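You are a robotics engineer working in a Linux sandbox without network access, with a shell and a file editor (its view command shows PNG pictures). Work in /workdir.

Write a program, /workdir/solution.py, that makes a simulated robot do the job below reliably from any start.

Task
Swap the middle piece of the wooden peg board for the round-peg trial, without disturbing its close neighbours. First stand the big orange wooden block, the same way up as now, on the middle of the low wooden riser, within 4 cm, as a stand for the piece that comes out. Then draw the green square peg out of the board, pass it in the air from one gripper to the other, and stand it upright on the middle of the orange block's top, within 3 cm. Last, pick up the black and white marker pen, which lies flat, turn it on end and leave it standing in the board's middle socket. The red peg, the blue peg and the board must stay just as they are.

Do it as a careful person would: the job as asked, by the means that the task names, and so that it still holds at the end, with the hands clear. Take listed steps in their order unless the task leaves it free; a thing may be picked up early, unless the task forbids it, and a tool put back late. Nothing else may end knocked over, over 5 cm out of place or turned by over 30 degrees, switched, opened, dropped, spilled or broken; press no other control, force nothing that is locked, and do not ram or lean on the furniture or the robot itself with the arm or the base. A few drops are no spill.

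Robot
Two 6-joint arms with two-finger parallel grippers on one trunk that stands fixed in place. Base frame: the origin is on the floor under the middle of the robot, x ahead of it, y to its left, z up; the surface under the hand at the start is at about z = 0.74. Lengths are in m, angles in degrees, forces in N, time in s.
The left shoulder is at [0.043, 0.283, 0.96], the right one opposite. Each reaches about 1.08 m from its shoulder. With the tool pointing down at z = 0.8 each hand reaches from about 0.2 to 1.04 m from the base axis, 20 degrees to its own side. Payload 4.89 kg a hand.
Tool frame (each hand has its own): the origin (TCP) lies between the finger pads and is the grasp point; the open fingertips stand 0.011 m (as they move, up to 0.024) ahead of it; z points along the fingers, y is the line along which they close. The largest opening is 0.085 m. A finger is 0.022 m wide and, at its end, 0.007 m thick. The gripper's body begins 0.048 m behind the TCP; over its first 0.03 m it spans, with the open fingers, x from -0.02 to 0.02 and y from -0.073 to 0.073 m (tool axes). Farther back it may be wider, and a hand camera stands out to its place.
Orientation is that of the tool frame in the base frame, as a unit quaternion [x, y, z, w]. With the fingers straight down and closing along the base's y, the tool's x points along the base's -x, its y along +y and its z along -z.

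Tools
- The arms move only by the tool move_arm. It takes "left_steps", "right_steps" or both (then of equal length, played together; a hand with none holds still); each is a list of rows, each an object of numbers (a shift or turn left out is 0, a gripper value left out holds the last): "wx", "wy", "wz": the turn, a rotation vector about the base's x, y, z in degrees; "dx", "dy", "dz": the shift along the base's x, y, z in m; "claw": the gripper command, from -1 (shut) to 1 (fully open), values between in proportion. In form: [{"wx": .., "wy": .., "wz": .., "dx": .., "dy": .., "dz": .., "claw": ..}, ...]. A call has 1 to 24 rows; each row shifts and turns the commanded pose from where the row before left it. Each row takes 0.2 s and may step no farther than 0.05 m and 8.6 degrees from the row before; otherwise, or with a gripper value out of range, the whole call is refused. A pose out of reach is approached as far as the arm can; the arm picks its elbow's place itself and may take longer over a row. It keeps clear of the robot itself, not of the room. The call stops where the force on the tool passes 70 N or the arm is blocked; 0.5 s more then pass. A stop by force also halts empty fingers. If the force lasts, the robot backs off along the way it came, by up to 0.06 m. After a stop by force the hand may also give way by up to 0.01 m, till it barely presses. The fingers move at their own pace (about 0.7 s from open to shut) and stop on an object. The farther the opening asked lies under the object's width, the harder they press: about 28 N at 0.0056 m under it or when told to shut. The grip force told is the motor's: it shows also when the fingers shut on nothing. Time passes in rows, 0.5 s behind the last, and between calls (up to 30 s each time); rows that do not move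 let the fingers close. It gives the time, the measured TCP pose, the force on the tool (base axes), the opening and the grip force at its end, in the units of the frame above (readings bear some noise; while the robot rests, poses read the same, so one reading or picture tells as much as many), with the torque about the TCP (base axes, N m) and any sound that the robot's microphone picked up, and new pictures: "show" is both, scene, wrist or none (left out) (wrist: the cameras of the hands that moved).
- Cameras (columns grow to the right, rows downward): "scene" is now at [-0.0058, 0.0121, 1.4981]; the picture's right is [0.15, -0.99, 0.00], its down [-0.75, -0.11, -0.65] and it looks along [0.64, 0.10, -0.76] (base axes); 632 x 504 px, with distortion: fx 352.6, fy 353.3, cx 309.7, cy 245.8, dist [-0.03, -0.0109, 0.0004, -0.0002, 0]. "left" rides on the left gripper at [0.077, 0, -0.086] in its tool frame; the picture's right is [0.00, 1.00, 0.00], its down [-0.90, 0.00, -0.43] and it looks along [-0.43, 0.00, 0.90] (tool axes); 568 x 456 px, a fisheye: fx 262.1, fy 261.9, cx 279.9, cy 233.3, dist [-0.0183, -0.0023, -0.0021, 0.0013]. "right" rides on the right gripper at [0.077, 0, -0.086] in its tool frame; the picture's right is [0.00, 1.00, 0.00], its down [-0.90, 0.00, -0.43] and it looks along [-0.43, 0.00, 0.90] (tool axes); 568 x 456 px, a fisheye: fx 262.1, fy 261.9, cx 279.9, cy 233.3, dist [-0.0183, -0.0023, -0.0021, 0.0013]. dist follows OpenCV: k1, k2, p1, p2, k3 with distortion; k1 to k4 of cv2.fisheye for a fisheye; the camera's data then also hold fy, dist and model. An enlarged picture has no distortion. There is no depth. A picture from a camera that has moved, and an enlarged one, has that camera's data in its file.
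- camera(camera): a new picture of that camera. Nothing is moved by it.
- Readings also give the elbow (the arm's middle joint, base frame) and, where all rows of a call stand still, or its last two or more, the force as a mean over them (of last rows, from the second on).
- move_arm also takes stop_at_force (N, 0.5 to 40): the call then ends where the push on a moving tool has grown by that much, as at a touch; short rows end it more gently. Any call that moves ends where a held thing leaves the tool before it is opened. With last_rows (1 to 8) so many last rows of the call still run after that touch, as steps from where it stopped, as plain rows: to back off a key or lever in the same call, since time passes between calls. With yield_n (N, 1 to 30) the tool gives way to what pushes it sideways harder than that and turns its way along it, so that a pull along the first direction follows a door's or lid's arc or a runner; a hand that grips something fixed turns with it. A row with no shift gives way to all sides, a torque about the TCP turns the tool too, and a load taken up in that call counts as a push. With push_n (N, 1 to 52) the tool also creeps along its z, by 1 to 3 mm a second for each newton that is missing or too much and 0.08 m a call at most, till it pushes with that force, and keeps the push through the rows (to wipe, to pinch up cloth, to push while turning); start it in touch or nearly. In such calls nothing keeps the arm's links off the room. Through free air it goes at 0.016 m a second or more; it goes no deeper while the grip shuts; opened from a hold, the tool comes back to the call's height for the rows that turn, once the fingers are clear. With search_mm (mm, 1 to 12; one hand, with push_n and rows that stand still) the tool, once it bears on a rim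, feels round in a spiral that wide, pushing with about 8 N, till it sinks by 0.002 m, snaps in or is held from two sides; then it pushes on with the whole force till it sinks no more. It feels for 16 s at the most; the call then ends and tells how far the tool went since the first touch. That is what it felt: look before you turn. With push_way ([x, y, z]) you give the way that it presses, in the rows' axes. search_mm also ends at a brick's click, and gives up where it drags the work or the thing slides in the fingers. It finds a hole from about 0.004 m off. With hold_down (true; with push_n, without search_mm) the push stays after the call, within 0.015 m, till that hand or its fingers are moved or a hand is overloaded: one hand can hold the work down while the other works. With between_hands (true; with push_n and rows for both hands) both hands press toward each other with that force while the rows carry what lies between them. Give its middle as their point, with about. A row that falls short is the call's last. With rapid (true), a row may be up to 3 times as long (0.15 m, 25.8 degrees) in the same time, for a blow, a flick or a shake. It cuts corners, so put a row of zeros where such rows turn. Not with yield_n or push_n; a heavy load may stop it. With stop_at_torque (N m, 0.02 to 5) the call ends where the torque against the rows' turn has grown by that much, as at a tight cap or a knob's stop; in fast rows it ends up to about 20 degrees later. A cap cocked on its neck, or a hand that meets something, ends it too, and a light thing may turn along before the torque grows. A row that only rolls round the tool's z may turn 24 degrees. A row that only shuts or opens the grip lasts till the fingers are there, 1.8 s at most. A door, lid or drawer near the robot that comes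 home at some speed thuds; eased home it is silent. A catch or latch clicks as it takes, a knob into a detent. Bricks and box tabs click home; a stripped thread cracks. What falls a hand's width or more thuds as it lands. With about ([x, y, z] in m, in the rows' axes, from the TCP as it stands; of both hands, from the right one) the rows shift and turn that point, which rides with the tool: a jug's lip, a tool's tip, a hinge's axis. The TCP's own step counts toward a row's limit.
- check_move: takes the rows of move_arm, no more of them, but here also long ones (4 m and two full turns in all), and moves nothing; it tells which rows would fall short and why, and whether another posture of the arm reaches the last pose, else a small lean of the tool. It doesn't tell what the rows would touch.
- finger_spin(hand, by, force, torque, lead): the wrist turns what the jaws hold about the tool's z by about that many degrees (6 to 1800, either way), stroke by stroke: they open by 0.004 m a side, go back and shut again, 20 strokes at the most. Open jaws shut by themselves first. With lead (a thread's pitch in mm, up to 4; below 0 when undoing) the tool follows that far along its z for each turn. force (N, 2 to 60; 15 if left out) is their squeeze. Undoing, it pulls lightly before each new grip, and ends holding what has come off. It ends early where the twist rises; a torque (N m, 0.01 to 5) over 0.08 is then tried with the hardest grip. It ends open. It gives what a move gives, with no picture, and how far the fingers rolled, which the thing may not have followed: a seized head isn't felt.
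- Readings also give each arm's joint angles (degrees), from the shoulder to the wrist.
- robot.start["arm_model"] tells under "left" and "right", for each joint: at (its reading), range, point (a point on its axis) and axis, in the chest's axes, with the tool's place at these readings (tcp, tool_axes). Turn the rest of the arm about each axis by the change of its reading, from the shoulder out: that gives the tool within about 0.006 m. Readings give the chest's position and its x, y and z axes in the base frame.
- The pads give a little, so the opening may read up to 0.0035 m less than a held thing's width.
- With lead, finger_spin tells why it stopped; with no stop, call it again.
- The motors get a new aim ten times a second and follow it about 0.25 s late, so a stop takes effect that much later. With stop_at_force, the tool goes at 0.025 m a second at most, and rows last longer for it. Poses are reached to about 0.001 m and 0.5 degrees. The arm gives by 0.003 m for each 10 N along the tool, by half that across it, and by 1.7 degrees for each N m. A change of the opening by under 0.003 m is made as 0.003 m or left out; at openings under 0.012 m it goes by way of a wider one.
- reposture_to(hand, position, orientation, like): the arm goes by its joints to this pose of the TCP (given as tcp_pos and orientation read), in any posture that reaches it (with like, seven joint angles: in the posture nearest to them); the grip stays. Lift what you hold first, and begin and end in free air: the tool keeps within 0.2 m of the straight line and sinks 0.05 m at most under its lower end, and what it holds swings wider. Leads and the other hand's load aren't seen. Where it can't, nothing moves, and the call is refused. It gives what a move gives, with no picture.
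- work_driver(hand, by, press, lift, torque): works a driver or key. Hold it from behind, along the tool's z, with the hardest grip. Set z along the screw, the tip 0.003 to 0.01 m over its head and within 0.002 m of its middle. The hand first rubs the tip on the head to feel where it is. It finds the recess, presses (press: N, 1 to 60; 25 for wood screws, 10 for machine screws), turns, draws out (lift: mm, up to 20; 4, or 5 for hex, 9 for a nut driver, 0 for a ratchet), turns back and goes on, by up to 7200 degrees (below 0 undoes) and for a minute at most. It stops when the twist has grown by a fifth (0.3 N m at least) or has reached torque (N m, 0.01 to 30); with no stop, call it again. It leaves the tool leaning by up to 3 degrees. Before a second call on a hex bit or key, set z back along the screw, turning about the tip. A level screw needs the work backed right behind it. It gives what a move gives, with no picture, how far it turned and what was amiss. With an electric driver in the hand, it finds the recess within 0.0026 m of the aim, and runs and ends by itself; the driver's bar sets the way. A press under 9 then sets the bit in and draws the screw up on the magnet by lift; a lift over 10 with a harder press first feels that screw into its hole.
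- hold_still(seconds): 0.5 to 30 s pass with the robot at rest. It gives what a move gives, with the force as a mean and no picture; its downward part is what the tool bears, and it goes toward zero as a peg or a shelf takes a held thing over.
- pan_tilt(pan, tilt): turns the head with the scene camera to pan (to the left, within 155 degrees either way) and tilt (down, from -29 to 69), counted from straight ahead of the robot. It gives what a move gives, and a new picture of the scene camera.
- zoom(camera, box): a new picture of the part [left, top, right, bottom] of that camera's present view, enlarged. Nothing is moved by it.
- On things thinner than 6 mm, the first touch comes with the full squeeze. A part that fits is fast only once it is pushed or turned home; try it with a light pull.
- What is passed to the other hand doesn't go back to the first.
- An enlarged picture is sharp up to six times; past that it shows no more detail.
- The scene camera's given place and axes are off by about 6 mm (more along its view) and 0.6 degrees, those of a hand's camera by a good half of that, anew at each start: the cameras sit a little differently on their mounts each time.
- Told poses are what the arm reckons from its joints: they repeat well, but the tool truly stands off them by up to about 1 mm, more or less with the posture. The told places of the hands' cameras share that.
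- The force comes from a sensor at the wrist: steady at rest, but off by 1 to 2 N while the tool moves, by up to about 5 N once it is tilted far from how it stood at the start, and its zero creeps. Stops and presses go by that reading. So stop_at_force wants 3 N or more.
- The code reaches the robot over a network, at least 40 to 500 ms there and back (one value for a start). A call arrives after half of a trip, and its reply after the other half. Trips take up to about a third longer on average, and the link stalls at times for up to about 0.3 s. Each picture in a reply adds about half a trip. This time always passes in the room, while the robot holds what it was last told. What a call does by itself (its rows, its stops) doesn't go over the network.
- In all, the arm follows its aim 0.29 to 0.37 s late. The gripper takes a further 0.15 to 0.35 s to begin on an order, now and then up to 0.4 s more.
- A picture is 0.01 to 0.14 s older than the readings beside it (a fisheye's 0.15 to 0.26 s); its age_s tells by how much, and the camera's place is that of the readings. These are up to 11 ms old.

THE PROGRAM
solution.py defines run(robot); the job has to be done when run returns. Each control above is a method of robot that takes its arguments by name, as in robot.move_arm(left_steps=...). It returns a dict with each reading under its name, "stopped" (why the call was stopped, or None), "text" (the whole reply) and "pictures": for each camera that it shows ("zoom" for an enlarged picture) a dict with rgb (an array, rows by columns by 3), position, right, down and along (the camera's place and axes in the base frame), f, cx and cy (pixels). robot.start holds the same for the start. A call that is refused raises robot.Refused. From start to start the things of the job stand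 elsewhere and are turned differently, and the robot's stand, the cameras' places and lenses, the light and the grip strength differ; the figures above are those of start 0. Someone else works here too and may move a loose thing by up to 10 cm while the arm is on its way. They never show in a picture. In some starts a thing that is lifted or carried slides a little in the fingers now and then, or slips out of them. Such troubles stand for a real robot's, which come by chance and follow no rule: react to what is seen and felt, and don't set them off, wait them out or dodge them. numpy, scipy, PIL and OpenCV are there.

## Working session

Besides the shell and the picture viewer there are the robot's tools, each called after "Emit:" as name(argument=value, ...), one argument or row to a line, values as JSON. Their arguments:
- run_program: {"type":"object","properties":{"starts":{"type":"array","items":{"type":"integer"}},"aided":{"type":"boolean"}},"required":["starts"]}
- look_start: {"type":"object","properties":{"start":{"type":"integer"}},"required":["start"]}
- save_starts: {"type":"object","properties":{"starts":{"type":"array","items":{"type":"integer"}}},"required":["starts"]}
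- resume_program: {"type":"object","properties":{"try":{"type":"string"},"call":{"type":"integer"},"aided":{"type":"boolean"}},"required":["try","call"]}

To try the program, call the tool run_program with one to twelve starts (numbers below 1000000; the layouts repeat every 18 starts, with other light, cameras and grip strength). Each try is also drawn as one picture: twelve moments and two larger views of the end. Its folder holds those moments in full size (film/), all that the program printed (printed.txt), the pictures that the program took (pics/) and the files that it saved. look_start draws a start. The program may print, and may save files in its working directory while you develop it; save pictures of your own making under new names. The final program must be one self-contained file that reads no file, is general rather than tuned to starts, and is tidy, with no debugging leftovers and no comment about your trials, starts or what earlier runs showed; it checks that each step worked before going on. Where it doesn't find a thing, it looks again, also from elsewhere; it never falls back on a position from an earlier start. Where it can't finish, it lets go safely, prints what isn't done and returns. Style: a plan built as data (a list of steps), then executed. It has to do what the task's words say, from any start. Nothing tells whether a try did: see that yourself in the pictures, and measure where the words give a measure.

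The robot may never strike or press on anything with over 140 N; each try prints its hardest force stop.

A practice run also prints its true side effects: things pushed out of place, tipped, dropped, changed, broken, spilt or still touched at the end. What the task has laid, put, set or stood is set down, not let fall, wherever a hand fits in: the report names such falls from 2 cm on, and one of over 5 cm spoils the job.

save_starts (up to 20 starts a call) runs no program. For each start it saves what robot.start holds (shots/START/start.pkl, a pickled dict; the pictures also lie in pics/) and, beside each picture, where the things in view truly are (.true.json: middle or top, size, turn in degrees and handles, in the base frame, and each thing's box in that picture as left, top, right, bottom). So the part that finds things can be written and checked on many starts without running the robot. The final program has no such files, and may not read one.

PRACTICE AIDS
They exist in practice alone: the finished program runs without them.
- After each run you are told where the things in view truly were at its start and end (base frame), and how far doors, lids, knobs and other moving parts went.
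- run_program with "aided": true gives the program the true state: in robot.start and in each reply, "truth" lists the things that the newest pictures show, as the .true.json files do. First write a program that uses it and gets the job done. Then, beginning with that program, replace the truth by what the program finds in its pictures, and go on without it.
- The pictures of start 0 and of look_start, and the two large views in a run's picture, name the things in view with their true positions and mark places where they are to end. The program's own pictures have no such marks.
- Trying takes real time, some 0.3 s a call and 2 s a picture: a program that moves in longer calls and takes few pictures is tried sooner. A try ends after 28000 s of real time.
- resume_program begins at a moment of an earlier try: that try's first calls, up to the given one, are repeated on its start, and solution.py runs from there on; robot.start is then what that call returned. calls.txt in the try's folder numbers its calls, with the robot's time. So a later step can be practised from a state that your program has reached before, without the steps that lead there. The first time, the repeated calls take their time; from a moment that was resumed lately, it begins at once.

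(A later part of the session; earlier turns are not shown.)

```bash
cd /workdir; ./build.sh; awk 'length>120{print FILENAME": "FNR}' solution.py; python3 - <<'E'
import ast,re,collections
s=open('solution.py').read(); t=ast.parse(s)
names=collections.Counter(re.findall(r'[A-Za-z_]\w*',s))
for n in ast.walk(t):
    if isinstance(n,(ast.FunctionDef,ast.ClassDef)) and names[n.name]<2: print('unused def',n.name)
for n in t.body:
    if isinstance(n,ast.Assign):
        for x in ast.walk(n.targets[0]):
            if isinstance(x,ast.Name) and names[x.id]<2: print('unused',x.id)
    if isinstance(n,(ast.Import,ast.ImportFrom)):
        for a in n.names:
            if names[a.asname or a.name]<2: print('unused import',a.name)
for f in ast.walk(t):
    if isinstance(f,ast.FunctionDef):
        st={x.id for x in ast.walk(f) if isinstance(x,ast.Name) and isinstance(x.ctx,ast.Store)}|{a.arg for a in f.args.args}
        ld={x.id for x in ast.walk(f) if isinstance(x,ast.Name) and isinstance(x.ctx,ast.Load)}
        u=st-ld-{'_','self'}
        if u: print(f.name,'unused locals',u)
print(len(s.splitlines()), [w for w in('open(','pickle','truth','debug','trial','start 0') if w in s])
E
cat parts/10_geometry.py
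```

```text
unused def run
1957 []
"""Peg-board swap: block onto the riser, green peg hand to hand onto the block, pen into the socket."""
from collections import Counter
from dataclasses import dataclass, field
from itertools import islice, product

import cv2
import numpy as np
from scipy.spatial.transform import Rotation

# ---------------------------------------------------------------- the things (sizes in m)

TABLE_Z = 0.74
SIZE = {
    "block": np.array([0.135, 0.055, 0.093]),
    "riser": np.array([0.487, 0.238, 0.073]),
    "board": np.array([0.220, 0.080, 0.042]),   # x runs from the red peg to the blue one
    "peg": np.array([0.030, 0.030, 0.085]),     # the green one; "red" and "blue" are of the same size
    "pen": np.array([0.018, 0.018, 0.135]),     # z runs from the butt to the cap
}
PITH = (0.048, -0.014)      # the centre of the growth rings: right of and above the middle of either end of the block
PEG_PITCH = 0.07
SOCKET_DEPTH = 0.03
HANDS = ("left", "right")
OTHER = {"left": "right", "right": "left"}
UP = np.array([0.0, 0.0, 1.0])


def size_of(name):
    return SIZE.get(name, SIZE["peg"])


class Trouble(Exception):
    """A step did not work out; thing names what has to be handled anew, if not the step's own thing."""

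    def __init__(self, message, thing=None):
        super().__init__(message)
        self.thing = thing


# ---------------------------------------------------------------- poses as 4 x 4 matrices

def make_pose(rotation=None, position=(0, 0, 0)):
    pose = np.eye(4)
    if rotation is not None:
        pose[:3, :3] = rotation
    pose[:3, 3] = position
    return pose


def shift(x=0.0, y=0.0, z=0.0):
    return make_pose(position=(x, y, z))


def turn(axis, degrees):
    return make_pose(Rotation.from_euler(axis, degrees, degrees=True).as_matrix())


def twist(six):
    """Pose from three shifts and a rotation vector."""
    return make_pose(Rotation.from_rotvec(six[3:]).as_matrix(), six[:3])


def inverse(pose):
    return np.linalg.inv(pose)


def apply(pose, points):
    return points @ np.swapaxes(pose[..., :3, :3], -1, -2) + pose[..., None, :3, 3]


def unit(vector):
    return vector / np.maximum(np.linalg.norm(vector, axis=-1, keepdims=True), 1e-12)


def ramp(values, low, high):
    return np.clip((values - low) / (high - low), 0, 1)


def gap(a, b):
    """Distance (m) and angle (degrees) between two poses."""
    angle = Rotation.from_matrix(a[:3, :3].T @ b[:3, :3]).magnitude()
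    return np.linalg.norm(a[:3, 3] - b[:3, 3]), np.degrees(angle)


def heading(vector):
    return np.degrees(np.arctan2(vector[1], vector[0]))


def lean(pose):
    """Angle of a pose's z axis from the vertical, in degrees."""
    return np.degrees(np.arccos(np.clip(pose[2, 2], -1, 1)))


def upright(pose, height):
    """The pose set level, with its middle at the given height."""
    return shift(pose[0, 3], pose[1, 3], height) @ turn("z", heading(pose[:3, 0]))


def turned_up(pose, direction):
    """The pose turned as little as may be to make a direction point up."""
    return make_pose(Rotation.align_vectors([UP], [direction])[0].as_matrix() @ pose[:3, :3], pose[:3, 3])


def levelled(pose):
    """The pose with the steepest of its axes set vertical."""
    axis = np.argmax(np.abs(pose[2, :3]))
    return turned_up(pose, pose[:3, axis] * np.sign(pose[2, axis]))


def laid_flat(rod, tool):
    """The pose of a round rod, turned to lie level below the tool that holds it."""
    return turned_up(rod, rod[:3, 2] * (rod[:3, 2] @ tool[:3, 2]) - tool[:3, 2])


def half_height(pose, size):
    return np.abs(pose[2, :3]) @ size / 2


def beside(points, pose, size):
    """How far points lie outside the outline of a box, seen from above."""
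    flat = points[..., :3].copy()
    flat[..., 2] = pose[2, 3]
    return np.linalg.norm(np.maximum(np.abs(apply(inverse(pose), flat)) - size / 2, 0), axis=-1)


def grid(step, low, high):
    """Points over a rectangle, at height zero."""
    xs, ys = np.arange(low[0], high[0], step), np.arange(low[1], high[1], step)
    return np.stack(np.meshgrid(xs, ys, 0), -1).reshape(-1, 3)


TOOL_DOWN = np.diag([-1.0, 1.0, -1.0])


def tool_poses(coords):
    """Tool poses from rows of x, y, z, heading, roll, tilt.

    With a tilt above zero the fingers lean toward the heading and the camera is underneath."""
    coords = np.atleast_2d(coords)
    poses = np.tile(np.eye(4), (len(coords), 1, 1))
    angles = coords[:, 3:] * [1, 1, -1]
    poses[:, :3, :3] = Rotation.from_euler("ZXY", angles, degrees=True).as_matrix() @ TOOL_DOWN
    poses[:, :3, 3] = coords[:, :3]
    return poses


def tool_pose(position, toward=0.0, tilt=0.0):
    return tool_poses([*position, toward, 0.0, tilt])[0]


def tool_coords(pose):
    angles = Rotation.from_matrix(pose[:3, :3] @ TOOL_DOWN).as_euler("ZXY", degrees=True)
    return np.r_[pose[:3, 3], angles * [1, 1, -1]]


def line(*coords):
    """Closely spaced tool poses along straight legs through the given tool coordinates."""
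    rows = [coords[0]]
    for a, b in zip(coords, coords[1:]):
        count = max(np.linalg.norm(b[:3] - a[:3]) / 0.012, np.abs(b[3:] - a[3:]).max() / 4, 1)
        rows.extend(np.linspace(a, b, int(np.ceil(count)) + 1)[1:])
    return tool_poses(np.array(rows))


def straight(start, end):
    """The short straight path between two tool poses."""
    a, b = tool_coords(start), tool_coords(end)
    b[3:] = a[3:] + (b[3:] - a[3:] + 180) % 360 - 180
    return line(a, b)


# ---------------------------------------------------------------- arms

def fingertip(opening):
    """How far the fingertips stand ahead of the TCP; they swing on links 57 mm long."""
    return np.sqrt(0.057 ** 2 - (opening / 2 - 0.005) ** 2) - 0.033


def hand_balls(opening):
    """Balls (x, y, z, radius) in the tool frame that cover the gripper and its camera."""
    tip, half = fingertip(opening), opening / 2
    balls = [(0.083, 0, -0.099, 0.024), (0.055, 0, -0.12, 0.012), (0, 0, -0.112, 0.04), (0, 0, -0.145, 0.04)]
    for side in (-1, 1):
        balls += [(x, side * (half + 0.004), tip - back, 0.004)
                  for x in (-0.007, 0.007) for back in (0.004, 0.018, 0.032)]
        balls += [(0, side * (half + 0.016), tip - 0.05, 0.015), (0, side * (0.03 + 0.55 * half), -0.068, 0.02),
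                  (0, side * 0.02, -0.08, 0.022), (0, side * (0.055 + 0.17 * half), -0.062 - 0.5 * half, 0.012)]
        balls += [(-0.043, side * 0.01, z, 0.012) for z in (-0.093, -0.111)]
    return np.array(balls)


def box_balls(size, pitch=0.04):
    """Balls (x, y, z, radius) that line the edges and faces of a box."""
    radius = min(size.min() / 2, 0.012)
    axes = [np.linspace(-s / 2 + radius, s / 2 - radius, int(np.ceil((s - 2 * radius) / pitch)) + 1) for s in size]
    return np.array([(*point, radius) for point in product(*axes)])


class Arm:
    """Closed-form kinematics and a ball model of one six-joint arm, elbow up."""

    def __init__(self, hand, start):
        model = start["arm_model"][hand]
        points = np.array(model["point"]) + start["chest position"]
        across = np.array(model["axis"][1])

        def in_plane(a, b):
            return np.linalg.norm(np.cross(points[a] - points[b], across))

        self.side = 1.0 if hand == "left" else -1.0
        self.base = points[0]
        self.upper, self.fore = in_plane(3, 0), in_plane(4, 3)
        self.wrist = abs((points[6] - points[5]) @ model["axis"][5])
        self.offset = abs((points[5] - points[0]) @ across)
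        self.tool = abs((np.array(model["tcp"]) - model["point"][5]) @ model["axis"][6])
        self.limits = np.array(model["range"])[[0, 1, 3, 4, 5, 6]]

    def solve(self, poses):
        """Joint angles, and the places of the joints, for an array of tool poses; stretched if out of reach."""
        def dot(a, b):
            return (a * b).sum(-1)

        along = poses[:, :3, 2]
        centre = poses[:, :3, 3] - self.tool * along
        arm = centre - self.base
        skew = np.arcsin((self.offset / np.hypot(arm[:, 0], arm[:, 1])).clip(0, 1))
        q1 = np.arctan2(-self.side * arm[:, 1], arm[:, 0]) - skew
        ahead = np.stack([np.cos(q1), -self.side * np.sin(q1), 0 * q1], 1)
        inward = np.stack([-np.sin(q1), -self.side * np.cos(q1), 0 * q1], 1)
        q5 = np.arccos(dot(along, inward).clip(-1, 1))
        pitch = np.arctan2(-dot(along, ahead), -along[:, 2])
        link = np.cos(pitch)[:, None] * ahead - np.sin(pitch)[:, None] * UP
        wrist = centre - self.wrist * link
        x, z = dot(wrist - self.base, ahead), wrist[:, 2] - self.base[2]
        q3 = np.arccos(((x * x + z * z - self.upper ** 2 - self.fore ** 2) / (2 * self.upper * self.fore)).clip(-1, 1))
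        q2 = np.arctan2(x, z) - np.arctan2(self.fore * np.sin(q3), self.upper + self.fore * np.cos(q3))
        q4 = (q2 + q3 - pitch + 1.33) % (2 * np.pi) - 1.33
        tool_x = poses[:, :3, 0]
        q6 = -self.side * np.arctan2(dot(np.cross(-link, tool_x), along), dot(-link, tool_x))
        elbow = self.base + self.upper * (np.sin(q2)[:, None] * ahead + np.cos(q2)[:, None] * UP)
        places = dict(inward=inward, elbow=elbow, wrist=wrist, link=link, centre=centre, along=along)
        return np.degrees(np.stack([q1, q2, q3, q4, q5, q6], 1)), places

    def slack(self, poses):
        """Degrees left to the nearest joint limit, stretched elbow or straight wrist; below 0 if none."""
        angles = self.solve(poses)[0]
        room = np.minimum(angles - self.limits[:, 0], self.limits[:, 1] - angles).min(1)
        return np.minimum.reduce([room, angles[:, 2] - 10, angles[:, 4] - 12, 165 - angles[:, 4]])

    def link_balls(self, poses):
        """Balls over the shoulder with the upper arm, over the forearm, and over the wrist."""
        def rod(a, b, radius, count):
            share = np.linspace(0, 1, count)[None, :, None]
            points = a[:, None] * (1 - share) + b[:, None] * share
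            return np.concatenate([points, np.full((*points.shape[:2], 1), radius)], 2)

        places = self.solve(poses)[1]
        inward, elbow, wrist, centre = (places[k] for k in ("inward", "elbow", "wrist", "centre"))
        base = np.broadcast_to(self.base, elbow.shape)
        fore_end = wrist - (self.offset - 0.007) * inward
        upper = np.concatenate([rod(base - 0.14 * UP, base + 0.01 * UP, 0.068, 3),
                                rod(base + 0.14 * inward, elbow + 0.14 * inward, 0.066, 7)], 1)
        fore = np.concatenate([rod(elbow, elbow + 0.05 * inward, 0.062, 2), rod(elbow, fore_end, 0.046, 8)], 1)
        wrists = np.concatenate([rod(fore_end + 0.06 * inward, wrist - 0.02 * places["link"], 0.048, 2),
                                 rod(centre - 0.02 * places["along"], centre + 0.06 * places["along"], 0.046, 3)], 1)
        return upper, fore, wrists


def placed(poses, balls):
    """Balls of the tool frame at each of the tool poses."""
    points = apply(poses, balls[:, :3])
    return np.concatenate([points, np.broadcast_to(balls[:, 3:], (*points.shape[:2], 1))], 2)


def ball_gap(a, b):
    """Smallest gap between two sets of balls, for each pose."""
    apart = np.linalg.norm(a[:, :, None, :3] - b[:, None, :, :3], axis=3)
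    return (apart - a[:, :, None, 3] - b[:, None, :, 3]).min((1, 2))


def box_gap(balls, pose, size):
    outside = np.maximum(np.abs(apply(inverse(pose), balls[..., :3])) - size / 2, 0)
    return (np.linalg.norm(outside, axis=-1) - balls[..., 3]).min(1)


HEAD_POST = np.array([[(-0.05, 0, z, 0.07) for z in np.arange(0.8, 1.6, 0.08)]])
BASE_PLATE = (shift(0.02, 0, 0.76), np.array([0.31, 1.16, 0.08]))
LINK_MARGIN = 0.02


@dataclass
class Space:
    """What one arm has to keep clear of, and what it carries."""
    arm: Arm
    opening: float
    boxes: list                     # (pose, size) of the things that stand about
    walls: list                     # the same for what cannot be passed over
    other_arm: np.ndarray           # balls
    load: np.ndarray = None         # balls of the held thing in the tool frame
    hazards: list = ()              # (weight, pose, size) of what a falling load should not hit

    def tool_balls(self):
        balls = hand_balls(self.opening)
        return balls if self.load is None else np.vstack([balls, self.load])

    def clearance(self, poses):
        """The least gap (m) between the arm and anything else, at each tool pose."""
        upper, fore, wrists = self.arm.link_balls(poses)
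        tool = placed(poses, self.tool_balls())
        links = np.concatenate([fore, wrists], 1) + [0, 0, 0, LINK_MARGIN]
        moving = np.concatenate([tool, links], 1)
        gaps = [(links[..., 2] - links[..., 3]).min(1) - TABLE_Z - 0.02,
                ball_gap(np.concatenate([tool, wrists], 1), upper) - 0.01, ball_gap(tool, fore),
                ball_gap(np.concatenate([moving, upper], 1), HEAD_POST)]
        gaps += [box_gap(moving, pose, size) for pose, size in [*self.boxes, BASE_PLATE]]
        whole = np.concatenate([moving, upper], 1)
        gaps += [box_gap(whole, pose, size) for pose, size in self.walls]
        gaps.append(ball_gap(whole, self.other_arm) - 0.01)
        return np.min(gaps, 0)

    def free(self, path, margin):
        """Whether the arm can follow a path smoothly, with that much clearance."""
        jump = np.abs(np.diff(self.arm.solve(path)[0], axis=0)).max(initial=0)
        return jump <= 25 and self.arm.slack(path).min() >= 0 and self.clearance(path).min() >= margin

    def lifted(self, path, margin):
        """The path raised just as far as the tool needs to pass over the table and what is on it."""
        balls = placed(path, self.tool_balls())
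        ground = np.full(balls.shape[:2], TABLE_Z)
        for pose, size in self.boxes:
            over = beside(balls, pose, size) < balls[..., 3] + margin
            ground = np.where(over, np.maximum(ground, pose[2, 3] + half_height(pose, size)), ground)
        need = (ground + margin + balls[..., 3] - balls[..., 2]).max(1).clip(0)
        steps = np.abs(np.subtract.outer(np.arange(len(path)), np.arange(len(path))))
        raised = path.copy()
        raised[:, 2, 3] += (need[None] - 0.012 * np.maximum(steps - 1, 0)).max(1)
        return np.concatenate([straight(path[0], raised[0]), raised, straight(raised[-1], path[-1])])

    def risk(self, stations):
        """How long a detour (m) is worth making to keep the load from passing over or near the hazards."""
        if self.load is None:
            return 0.0
        balls = placed(line(*stations), self.load)
        return sum(weight * (ramp((balls[..., 3] - beside(balls, pose, size)).max(1), -0.11, 0) ** 3).sum()
                   for weight, pose, size in self.hazards)

    def hides(self, pose, eye, points):
        """Whether the arm, or the body of its gripper, is in the line of sight from an eye to the points."""
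        gripper = placed(pose[None], hand_balls(self.opening))
        balls = np.concatenate([*self.arm.link_balls(pose[None]), gripper], 1)[0]
        balls = balls[balls[:, 3] > 0.01]
        sight = np.linspace(points, np.broadcast_to(eye, points.shape), 60).reshape(-1, 1, 3)
        return (np.linalg.norm(sight - balls[:, :3], axis=2) < balls[:, 3] + 0.01).any()

    def routes(self, start, goal, margin):
        """Free paths between two tool poses, straight or by way of one more, the shortest and safest first."""
        a, b = tool_coords(start), tool_coords(goal)
        ends = np.array([start, goal])
        change = np.diff(self.arm.solve(ends)[0], axis=0)[0]
        b[3] += 360 * np.round((a[3] + self.arm.side * (change[5] - change[0]) - b[3]) / 360)
        ways = [(np.linalg.norm(b[:3] - a[:3]) - 0.01, (a, b))]
        for spot, rise, share in product(grid(0.08, (0.34, -0.45), (0.85, 0.7)), (0, 0.15), (0.5, 0, 1)):
            via = a + share * (b - a)
            via[:3] = spot + (min(a[2], b[2]) + rise) * UP
            legs = np.linalg.norm(via[:3] - a[:3]) + np.linalg.norm(b[:3] - via[:3])
            ways.append((legs + 4 * rise + 0.3 * abs(share - 0.5), (a, via, b)))
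        clearance = min(self.clearance(ends).min() - 0.002, 0.012)
        for _, stations in sorted(ways, key=lambda way: way[0] + self.risk(way[1]))[:400]:
            path = self.lifted(line(*stations), margin)
            eased = 1 + np.argmax(self.arm.slack(path[1:9]) >= 0)   # the arm may have to leave a tight posture first
            if self.free(path[eased:], clearance):
                yield path
```

Emit:
run_program(
  starts=[1024,1025,1026,1027,1028,1029,1030,1031,1032,1033,1034,1035],
)

```text
start 1024: the program ran to its end; ended at 460 s after 233 calls; force stops 0; side effects: none; picture: runs/046_start1024/film.png
truly, at the start (base frame, m): wooden block middle [0.389, 0.054, 0.786], turned 13.0 degrees; wooden riser top [0.946, -0.138, 0.813], turned -90.0 degrees; green square peg middle [0.63, 0.001, 0.794], turned -90.0 degrees; marker pen middle [0.525, 0.183, 0.749], turned 151.0 degrees; middle peg socket top [0.63, 0.001, 0.752], turned -90.0 degrees; red square peg middle [0.63, 0.071, 0.794], turned -90.0 degrees; blue square peg middle [0.63, -0.069, 0.794], turned -90.0 degrees; peg board middle [0.63, 0.001, 0.761], turned -90.0 degrees; loose 5 mm hex key middle [0.775, 0.272, 0.742], turned -65.0 degrees; dark hex key middle [0.716, 0.404, 0.741], turned 15.0 degrees; thin hex key middle [0.525, 0.49, 0.741], turned 97.0 degrees
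truly, at the end (base frame, m): wooden block middle [0.945, -0.136, 0.859], turned -140.0 degrees; wooden riser top [0.946, -0.138, 0.813], turned -90.0 degrees; green square peg middle [0.945, -0.136, 0.948], turned -150.0 degrees; marker pen middle [0.631, 0.0, 0.819], turned 78.0 degrees; middle peg socket top [0.63, 0.001, 0.752], turned -90.0 degrees; red square peg middle [0.63, 0.071, 0.794], turned -90.0 degrees; blue square peg middle [0.63, -0.069, 0.794], turned -90.0 degrees; thin hex key middle [0.525, 0.49, 0.741], turned 97.0 degrees; socket screw middle [0.71, 0.67, 0.779], turned to 0.0 degrees (shut 0.0, open 270.0); wooden cube middle [0.61, 0.81, 0.765], turned -78.0 degrees
truly, parts that move: socket screw turns from 0 (shut) to 270 (open) degrees: 0 at the start, 0 to 0 on the way, 0 at the end
The job is done.

start 1025: the program ran to its end; ended at 533 s after 288 calls; force stops 0; side effects: none; picture: runs/046_start1025/film.png
truly, at the start (base frame, m): wooden block middle [0.439, 0.254, 0.786], turned 13.0 degrees; wooden riser top [0.996, 0.062, 0.813], turned -90.0 degrees; green square peg middle [0.68, 0.201, 0.794], turned -90.0 degrees; marker pen middle [0.534, 0.413, 0.749], turned -111.0 degrees; middle peg socket top [0.68, 0.201, 0.752], turned -90.0 degrees; red square peg middle [0.68, 0.271, 0.794], turned -90.0 degrees; blue square peg middle [0.68, 0.131, 0.794], turned -90.0 degrees; peg board middle [0.68, 0.201, 0.761], turned -90.0 degrees; loose 5 mm hex key middle [0.825, 0.521, 0.742], turned -65.0 degrees
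truly, at the end (base frame, m): wooden block middle [0.997, 0.062, 0.859], turned 139.0 degrees; wooden riser top [0.996, 0.062, 0.813], turned -90.0 degrees; green square peg middle [0.998, 0.062, 0.948], turned -40.0 degrees; marker pen middle [0.679, 0.201, 0.819], turned -86.0 degrees; middle peg socket top [0.68, 0.201, 0.752], turned -90.0 degrees; red square peg middle [0.68, 0.271, 0.794], turned -90.0 degrees; blue square peg middle [0.68, 0.131, 0.794], turned -90.0 degrees
pick up the orange block: the block slid in the fingers
stand the block on the middle of the riser: the block slipped out of the left hand
The job is done.

start 1026: the program ran to its end; ended at 332 s after 201 calls; force stops 0; side effects: none; picture: runs/046_start1026/film.png
truly, at the start (base frame, m): wooden block middle [0.386, -0.149, 0.786], turned -52.0 degrees; wooden riser top [0.821, -0.188, 0.813], turned -90.0 degrees; green square peg middle [0.505, -0.05, 0.794], turned -90.0 degrees; marker pen middle [0.561, 0.401, 0.749], turned -84.0 degrees; middle peg socket top [0.505, -0.05, 0.752], turned -90.0 degrees; red square peg middle [0.505, 0.02, 0.794], turned -90.0 degrees; blue square peg middle [0.505, -0.12, 0.794], turned -90.0 degrees; peg board middle [0.505, -0.05, 0.761], turned -90.0 degrees; loose 5 mm hex key middle [0.725, 0.371, 0.742], turned -65.0 degrees; wooden riser middle [0.821, -0.188, 0.776], turned -90.0 degrees; dark hex key middle [0.666, 0.503, 0.741], turned 15.0 degrees; 4 mm hex key middle [0.828, 0.393, 0.749], turned -101.0 degrees; 6 mm hex key middle [0.832, 0.394, 0.749], turned -101.0 degrees; 7 mm hex key middle [0.836, 0.4, 0.746], turned -101.0 degrees; hex key holder middle [0.874, 0.41, 0.755], turned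 -101.0 degrees; 8 mm hex key middle [0.843, 0.411, 0.747], turned -101.0 degrees
truly, at the end (base frame, m): wooden block middle [0.822, -0.189, 0.859], turned -70.0 degrees; wooden riser top [0.821, -0.188, 0.813], turned -90.0 degrees; green square peg middle [0.823, -0.19, 0.948], turned -29.0 degrees; marker pen middle [0.502, -0.051, 0.819], turned -84.0 degrees; middle peg socket top [0.505, -0.05, 0.752], turned -90.0 degrees; red square peg middle [0.505, 0.02, 0.794], turned -90.0 degrees; blue square peg middle [0.505, -0.12, 0.794], turned -90.0 degrees; thin hex key middle [0.475, 0.59, 0.741], turned 97.0 degrees; dark hex key middle [0.666, 0.503, 0.741], turned 15.0 degrees
truly, parts that move: socket screw turns from 0 (shut) to 270 (open) degrees: 0 at the start, 0 to 0 on the way, 0 at the end
The job is done.

start 1027: the program ran to its end; ended at 431 s after 221 calls; force stops 0; side effects: none; picture: runs/046_start1027/film.png
truly, at the start (base frame, m): wooden block middle [0.344, -0.057, 0.786], turned -147.0 degrees; wooden riser top [0.915, -0.188, 0.813], turned -90.0 degrees; green square peg middle [0.599, -0.05, 0.794], turned -90.0 degrees; marker pen middle [0.557, 0.216, 0.749], turned -166.0 degrees; middle peg socket top [0.599, -0.05, 0.752], turned -90.0 degrees; red square peg middle [0.599, 0.02, 0.794], turned -90.0 degrees; blue square peg middle [0.599, -0.12, 0.794], turned -90.0 degrees; peg board middle [0.599, -0.05, 0.761], turned -90.0 degrees; loose 5 mm hex key middle [0.775, 0.371, 0.742], turned -65.0 degrees
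truly, at the end (base frame, m): wooden block middle [0.917, -0.188, 0.859], turned -30.0 degrees; wooden riser top [0.915, -0.188, 0.813], turned -90.0 degrees; green square peg middle [0.922, -0.188, 0.948], turned -170.0 degrees; marker pen middle [0.597, -0.05, 0.819], turned -86.0 degrees; middle peg socket top [0.599, -0.05, 0.752], turned -90.0 degrees; red square peg middle [0.599, 0.02, 0.794], turned -90.0 degrees; blue square peg middle [0.599, -0.12, 0.794], turned -90.0 degrees; thin hex key middle [0.525, 0.59, 0.741], turned 97.0 degrees
The job is done.

start 1028: the program ran to its end; ended at 478 s after 213 calls; force stops 0; side effects: none; picture: runs/046_start1028/film.png
truly, at the start (base frame, m): wooden block middle [0.375, -0.136, 0.786], turned 78.0 degrees; wooden riser top [0.908, -0.238, 0.813], turned -90.0 degrees; green square peg middle [0.592, -0.1, 0.794], turned -90.0 degrees; marker pen middle [0.626, 0.212, 0.749], turned -101.0 degrees; middle peg socket top [0.592, -0.1, 0.752], turned -90.0 degrees; red square peg middle [0.592, -0.03, 0.794], turned -90.0 degrees; blue square peg middle [0.592, -0.17, 0.794], turned -90.0 degrees; peg board middle [0.592, -0.1, 0.761], turned -90.0 degrees; loose 5 mm hex key middle [0.775, 0.322, 0.742], turned -65.0 degrees; dark hex key middle [0.716, 0.454, 0.741], turned 15.0 degrees
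truly, at the end (base frame, m): wooden block middle [0.909, -0.237, 0.859], turned 150.0 degrees; green square peg middle [0.91, -0.237, 0.948], turned 170.0 degrees; marker pen middle [0.591, -0.099, 0.819], turned -84.0 degrees; middle peg socket top [0.592, -0.1, 0.752], turned -90.0 degrees; red square peg middle [0.592, -0.03, 0.794], turned -90.0 degrees; blue square peg middle [0.592, -0.17, 0.794], turned -90.0 degrees; thin hex key middle [0.525, 0.54, 0.741], turned 97.0 degrees
truly, parts that move: socket screw turns from 0 (shut) to 270 (open) degrees: 0 at the start, 0 to 0 on the way, 0 at the end
The job is done.

start 1029: the program ran to its end; ended at 369 s after 217 calls; force stops 0; side effects: none; picture: runs/046_start1029/film.png
truly, at the start (base frame, m): wooden block middle [0.409, 0.022, 0.786], turned 143.0 degrees; wooden riser top [0.896, 0.049, 0.813], turned -90.0 degrees; green square peg middle [0.58, 0.187, 0.794], turned -90.0 degrees; marker pen middle [0.471, 0.54, 0.749], turned -87.0 degrees; middle peg socket top [0.58, 0.187, 0.752], turned -90.0 degrees; red square peg middle [0.58, 0.257, 0.794], turned -90.0 degrees; blue square peg middle [0.58, 0.117, 0.794], turned -90.0 degrees; dark hex key middle [0.666, 0.603, 0.741], turned 15.0 degrees; thin hex key middle [0.475, 0.69, 0.741], turned 97.0 degrees; loose 5 mm hex key middle [0.725, 0.471, 0.742], turned -65.0 degrees; peg board middle [0.58, 0.187, 0.761], turned -90.0 degrees; 4 mm hex key middle [0.828, 0.493, 0.749], turned -101.0 degrees; 6 mm hex key middle [0.832, 0.494, 0.749], turned -101.0 degrees; 7 mm hex key middle [0.835, 0.501, 0.746], turned -101.0 degrees; 8 mm hex key middle [0.843, 0.511, 0.746], turned -101.0 degrees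; socket screw middle [0.66, 0.87, 0.779], turned to 0.0 degrees (shut 0.0, open 270.0)
truly, at the end (base frame, m): wooden block middle [0.897, 0.048, 0.859], turned -50.0 degrees; wooden riser top [0.896, 0.049, 0.813], turned -90.0 degrees; green square peg middle [0.899, 0.049, 0.948], turned -40.0 degrees; marker pen middle [0.578, 0.186, 0.82], turned -78.0 degrees; middle peg socket top [0.58, 0.187, 0.752], turned -90.0 degrees; red square peg middle [0.58, 0.257, 0.794], turned -90.0 degrees; blue square peg middle [0.58, 0.117, 0.794], turned -90.0 degrees; thin hex key middle [0.475, 0.69, 0.741], turned 97.0 degrees; dark hex key middle [0.666, 0.603, 0.741], turned 15.0 degrees
truly, parts that move: socket screw turns from 0 (shut) to 270 (open) degrees: 0 at the start, 0 to 0 on the way, 0 at the end
The job is done.

start 1030: the program ran to its end; ended at 376 s after 217 calls; force stops 0; side effects: none; picture: runs/046_start1030/film.png
truly, at the start (base frame, m): wooden block middle [0.301, -0.088, 0.786], turned 48.0 degrees; wooden riser top [0.896, -0.163, 0.813], turned -90.0 degrees; green square peg middle [0.58, -0.025, 0.794], turned -90.0 degrees; marker pen middle [0.281, 0.228, 0.749], turned -155.0 degrees; middle peg socket top [0.58, -0.025, 0.752], turned -90.0 degrees; red square peg middle [0.58, 0.045, 0.794], turned -90.0 degrees; blue square peg middle [0.58, -0.095, 0.794], turned -90.0 degrees; wooden riser middle [0.896, -0.163, 0.776], turned -90.0 degrees; peg board middle [0.58, -0.025, 0.761], turned -90.0 degrees
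truly, at the end (base frame, m): wooden block middle [0.898, -0.163, 0.859], turned -140.0 degrees; wooden riser top [0.896, -0.163, 0.813], turned -90.0 degrees; green square peg middle [0.898, -0.164, 0.948], turned -151.0 degrees; marker pen middle [0.58, -0.024, 0.819], turned -96.0 degrees; middle peg socket top [0.58, -0.025, 0.752], turned -90.0 degrees; red square peg middle [0.58, 0.045, 0.794], turned -90.0 degrees; blue square peg middle [0.58, -0.095, 0.794], turned -90.0 degrees; thin hex key middle [0.475, 0.54, 0.741], turned 97.0 degrees; dark hex key middle [0.666, 0.453, 0.741], turned 15.0 degrees
truly, parts that move: socket screw turns from 0 (shut) to 270 (open) degrees: 0 at the start, 0 to 0 on the way, 0 at the end
The job is done.

start 1031: the program ran to its end; ended at 732 s after 410 calls; force stops 0; side effects: none; picture: runs/046_start1031/film.png
truly, at the start (base frame, m): wooden block middle [0.316, -0.05, 0.786], turned 57.0 degrees; wooden riser top [0.815, -0.138, 0.813], turned -90.0 degrees; green square peg middle [0.499, 0.0, 0.794], turned -90.0 degrees; marker pen middle [0.369, 0.351, 0.749], turned -110.0 degrees; middle peg socket top [0.499, 0.0, 0.752], turned -90.0 degrees; red square peg middle [0.499, 0.07, 0.794], turned -90.0 degrees; blue square peg middle [0.499, -0.07, 0.794], turned -90.0 degrees; peg board middle [0.499, 0.0, 0.761], turned -90.0 degrees; loose 5 mm hex key middle [0.725, 0.421, 0.742], turned -65.0 degrees; wooden riser middle [0.815, -0.138, 0.776], turned -90.0 degrees
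truly, at the end (base frame, m): wooden block middle [0.815, -0.137, 0.859], turned 20.0 degrees; wooden riser top [0.815, -0.138, 0.813], turned -90.0 degrees; green square peg middle [0.814, -0.137, 0.948], turned 120.0 degrees; marker pen middle [0.498, 0.0, 0.819], turned -95.0 degrees; middle peg socket top [0.499, 0.0, 0.752], turned -90.0 degrees; red square peg middle [0.499, 0.07, 0.794], turned -90.0 degrees; blue square peg middle [0.499, -0.07, 0.794], turned -90.0 degrees; thin hex key middle [0.475, 0.64, 0.741], turned 97.0 degrees; dark hex key middle [0.666, 0.553, 0.741], turned 15.0 degrees
stand the block on the middle of the riser: the block slid in the fingers
pass the peg to the other gripper: the peg slipped out of the left hand
pass the peg to the other gripper: the peg slipped out of the left hand
draw the green peg out of the board: the peg lay awkwardly and has been shifted
stand the peg on the middle of the block: the peg slipped out of the left hand
draw the green peg out of the board: the peg slipped out of the left hand
pick up the marker pen: the pen slipped out of the left hand
The job is done.

start 1032: the program ran to its end; ended at 366 s after 218 calls; force stops 0; side effects: none; picture: runs/046_start1032/film.png
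truly, at the start (base frame, m): wooden block middle [0.354, -0.042, 0.786], turned 61.0 degrees; wooden riser top [0.946, -0.168, 0.813], turned -90.0 degrees; green square peg middle [0.63, -0.03, 0.794], turned -90.0 degrees; marker pen middle [0.425, 0.209, 0.749], turned 125.0 degrees; middle peg socket top [0.63, -0.03, 0.752], turned -90.0 degrees; red square peg middle [0.63, 0.04, 0.794], turned -90.0 degrees; blue square peg middle [0.63, -0.1, 0.794], turned -90.0 degrees; peg board middle [0.63, -0.03, 0.761], turned -90.0 degrees
truly, at the end (base frame, m): wooden block middle [0.948, -0.167, 0.859], turned -140.0 degrees; wooden riser top [0.946, -0.168, 0.813], turned -90.0 degrees; green square peg middle [0.952, -0.169, 0.948], turned -150.0 degrees; marker pen middle [0.631, -0.03, 0.819], turned -96.0 degrees; middle peg socket top [0.63, -0.03, 0.752], turned -90.0 degrees; red square peg middle [0.63, 0.04, 0.794], turned -90.0 degrees; blue square peg middle [0.63, -0.1, 0.794], turned -90.0 degrees; thin hex key middle [0.525, 0.54, 0.741], turned 97.0 degrees
truly, parts that move: socket screw turns from 0 (shut) to 270 (open) degrees: 0 at the start, 0 to 0 on the way, 0 at the end
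The job is done.

start 1033: the program ran to its end; ended at 483 s after 241 calls; force stops 0; side effects: none; picture: runs/046_start1033/film.png
truly, at the start (base frame, m): wooden block middle [0.439, 0.232, 0.786], turned 13.0 degrees; wooden riser top [0.996, 0.04, 0.813], turned -90.0 degrees; green square peg middle [0.68, 0.179, 0.794], turned -90.0 degrees; marker pen middle [0.409, 0.489, 0.749], turned 159.0 degrees; middle peg socket top [0.68, 0.179, 0.752], turned -90.0 degrees; red square peg middle [0.68, 0.249, 0.794], turned -90.0 degrees; blue square peg middle [0.68, 0.109, 0.794], turned -90.0 degrees; thin hex key middle [0.575, 0.64, 0.741], turned 97.0 degrees; dark hex key middle [0.766, 0.554, 0.741], turned 15.0 degrees
truly, at the end (base frame, m): wooden block middle [0.997, 0.038, 0.859], turned 130.0 degrees; wooden riser top [0.996, 0.04, 0.813], turned -90.0 degrees; green square peg middle [1.002, 0.038, 0.948], turned -50.0 degrees; marker pen middle [0.682, 0.179, 0.819], turned -94.0 degrees; middle peg socket top [0.68, 0.179, 0.752], turned -90.0 degrees; red square peg middle [0.68, 0.249, 0.794], turned -90.0 degrees; blue square peg middle [0.68, 0.109, 0.794], turned -90.0 degrees
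pick up the orange block: the block is not where it was
The job is done.

start 1034: the program ran to its end; ended at 596 s after 314 calls; force stops 0; side effects: none; picture: runs/046_start1034/film.png
truly, at the start (base frame, m): wooden block middle [0.439, 0.293, 0.786], turned 13.0 degrees; wooden riser top [0.996, 0.101, 0.813], turned -90.0 degrees; green square peg middle [0.68, 0.24, 0.794], turned -90.0 degrees; marker pen middle [0.441, 0.595, 0.749], turned 90.0 degrees; middle peg socket top [0.68, 0.24, 0.752], turned -90.0 degrees; red square peg middle [0.68, 0.31, 0.794], turned -90.0 degrees; blue square peg middle [0.68, 0.17, 0.794], turned -90.0 degrees; thin hex key middle [0.575, 0.69, 0.741], turned 97.0 degrees; peg board middle [0.68, 0.24, 0.761], turned -90.0 degrees
truly, at the end (base frame, m): wooden block middle [0.994, 0.101, 0.859], turned 129.0 degrees; wooden riser top [0.996, 0.101, 0.813], turned -90.0 degrees; green square peg middle [0.993, 0.101, 0.948], turned 160.0 degrees; marker pen middle [0.678, 0.24, 0.819], turned -112.0 degrees; middle peg socket top [0.68, 0.24, 0.752], turned -90.0 degrees; red square peg middle [0.68, 0.31, 0.794], turned -90.0 degrees; blue square peg middle [0.68, 0.17, 0.794], turned -90.0 degrees; thin hex key middle [0.575, 0.69, 0.741], turned 97.0 degrees
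stand the peg on the middle of the block: the peg slipped out of the left hand
stand the pen in the middle socket: the pen slipped out of the left hand
stand the pen in the middle socket: the pen slipped out of the left hand
The job is done.

start 1035: the program ran to its end; ended at 492 s after 238 calls; force stops 0; side effects: none; picture: runs/046_start1035/film.png
truly, at the start (base frame, m): wooden block middle [0.465, -0.16, 0.786], turned -102.0 degrees; wooden riser top [0.874, -0.288, 0.813], turned -90.0 degrees; green square peg middle [0.558, -0.15, 0.794], turned -90.0 degrees; marker pen middle [0.448, 0.261, 0.749], turned -128.0 degrees; middle peg socket top [0.558, -0.15, 0.752], turned -90.0 degrees; red square peg middle [0.558, -0.08, 0.794], turned -90.0 degrees; blue square peg middle [0.558, -0.22, 0.794], turned -90.0 degrees; peg board middle [0.558, -0.15, 0.761], turned -90.0 degrees
truly, at the end (base frame, m): wooden block middle [0.873, -0.287, 0.859], turned -120.0 degrees; wooden riser top [0.874, -0.288, 0.813], turned -90.0 degrees; green square peg middle [0.872, -0.286, 0.948], turned -161.0 degrees; marker pen middle [0.558, -0.149, 0.819], turned -156.0 degrees; middle peg socket top [0.558, -0.15, 0.752], turned -90.0 degrees; red square peg middle [0.558, -0.08, 0.794], turned -90.0 degrees; blue square peg middle [0.558, -0.22, 0.794], turned -90.0 degrees; thin hex key middle [0.525, 0.49, 0.741], turned 97.0 degrees; socket screw middle [0.71, 0.67, 0.779], turned to 0.0 degrees (shut 0.0, open 270.0); wooden cube middle [0.61, 0.81, 0.765], turned -78.0 degrees
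truly, parts that move: socket screw turns from 0 (shut) to 270 (open) degrees: 0 at the start, 0 to 0 on the way, 0 at the end
pick up the marker pen: the pen slid in the fingers
The job is done.
```

View /workdir/runs/046_start1031/film.png

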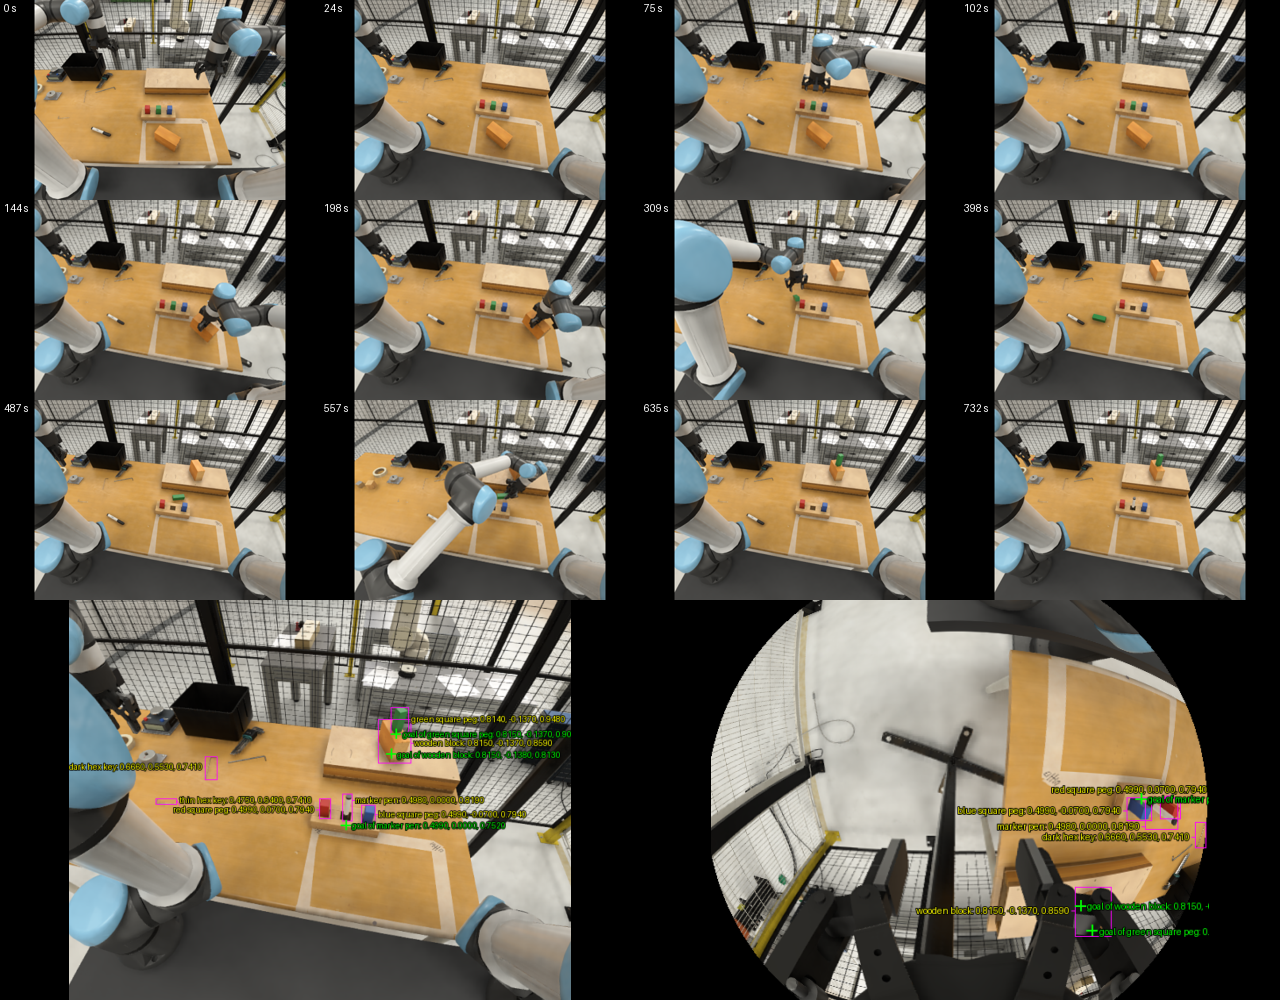

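View /workdir/runs/046_start1025/film.png

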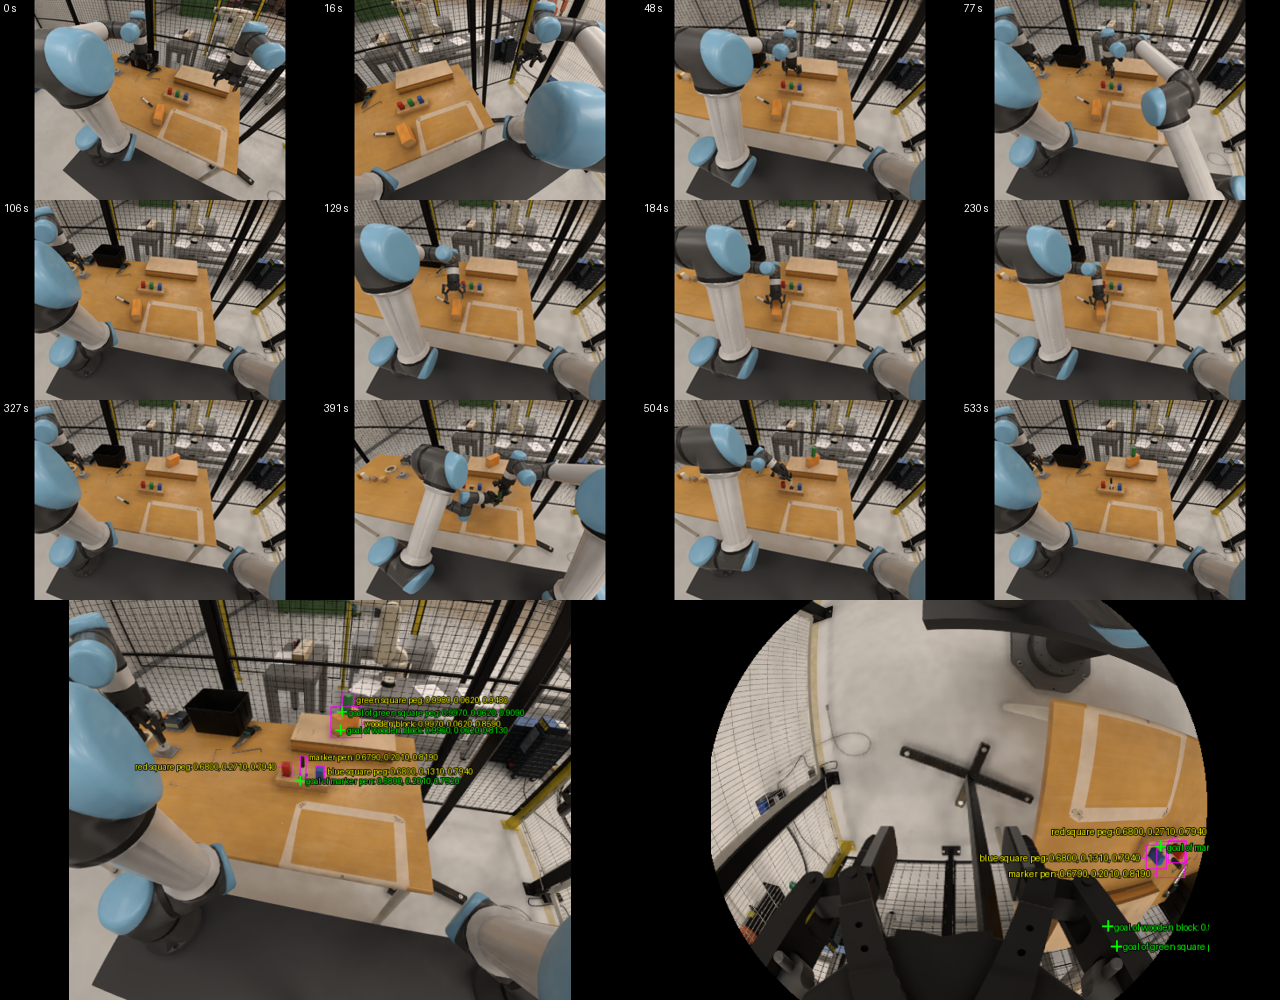

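```bash
cd /workdir; cp -r parts dev/parts_v14; cp solution.py dev/solution_v14.py; ls runs/046_start1031; head -5 runs/046_start1031/calls.txt
```

```text
calls.txt
film
film.png
pics
printed.txt
solution.py
1 0.1 s check_move
2 2.5 s move_arm
3 2.6 s check_move
4 4.6 s move_arm
5 4.7 s check_move
```

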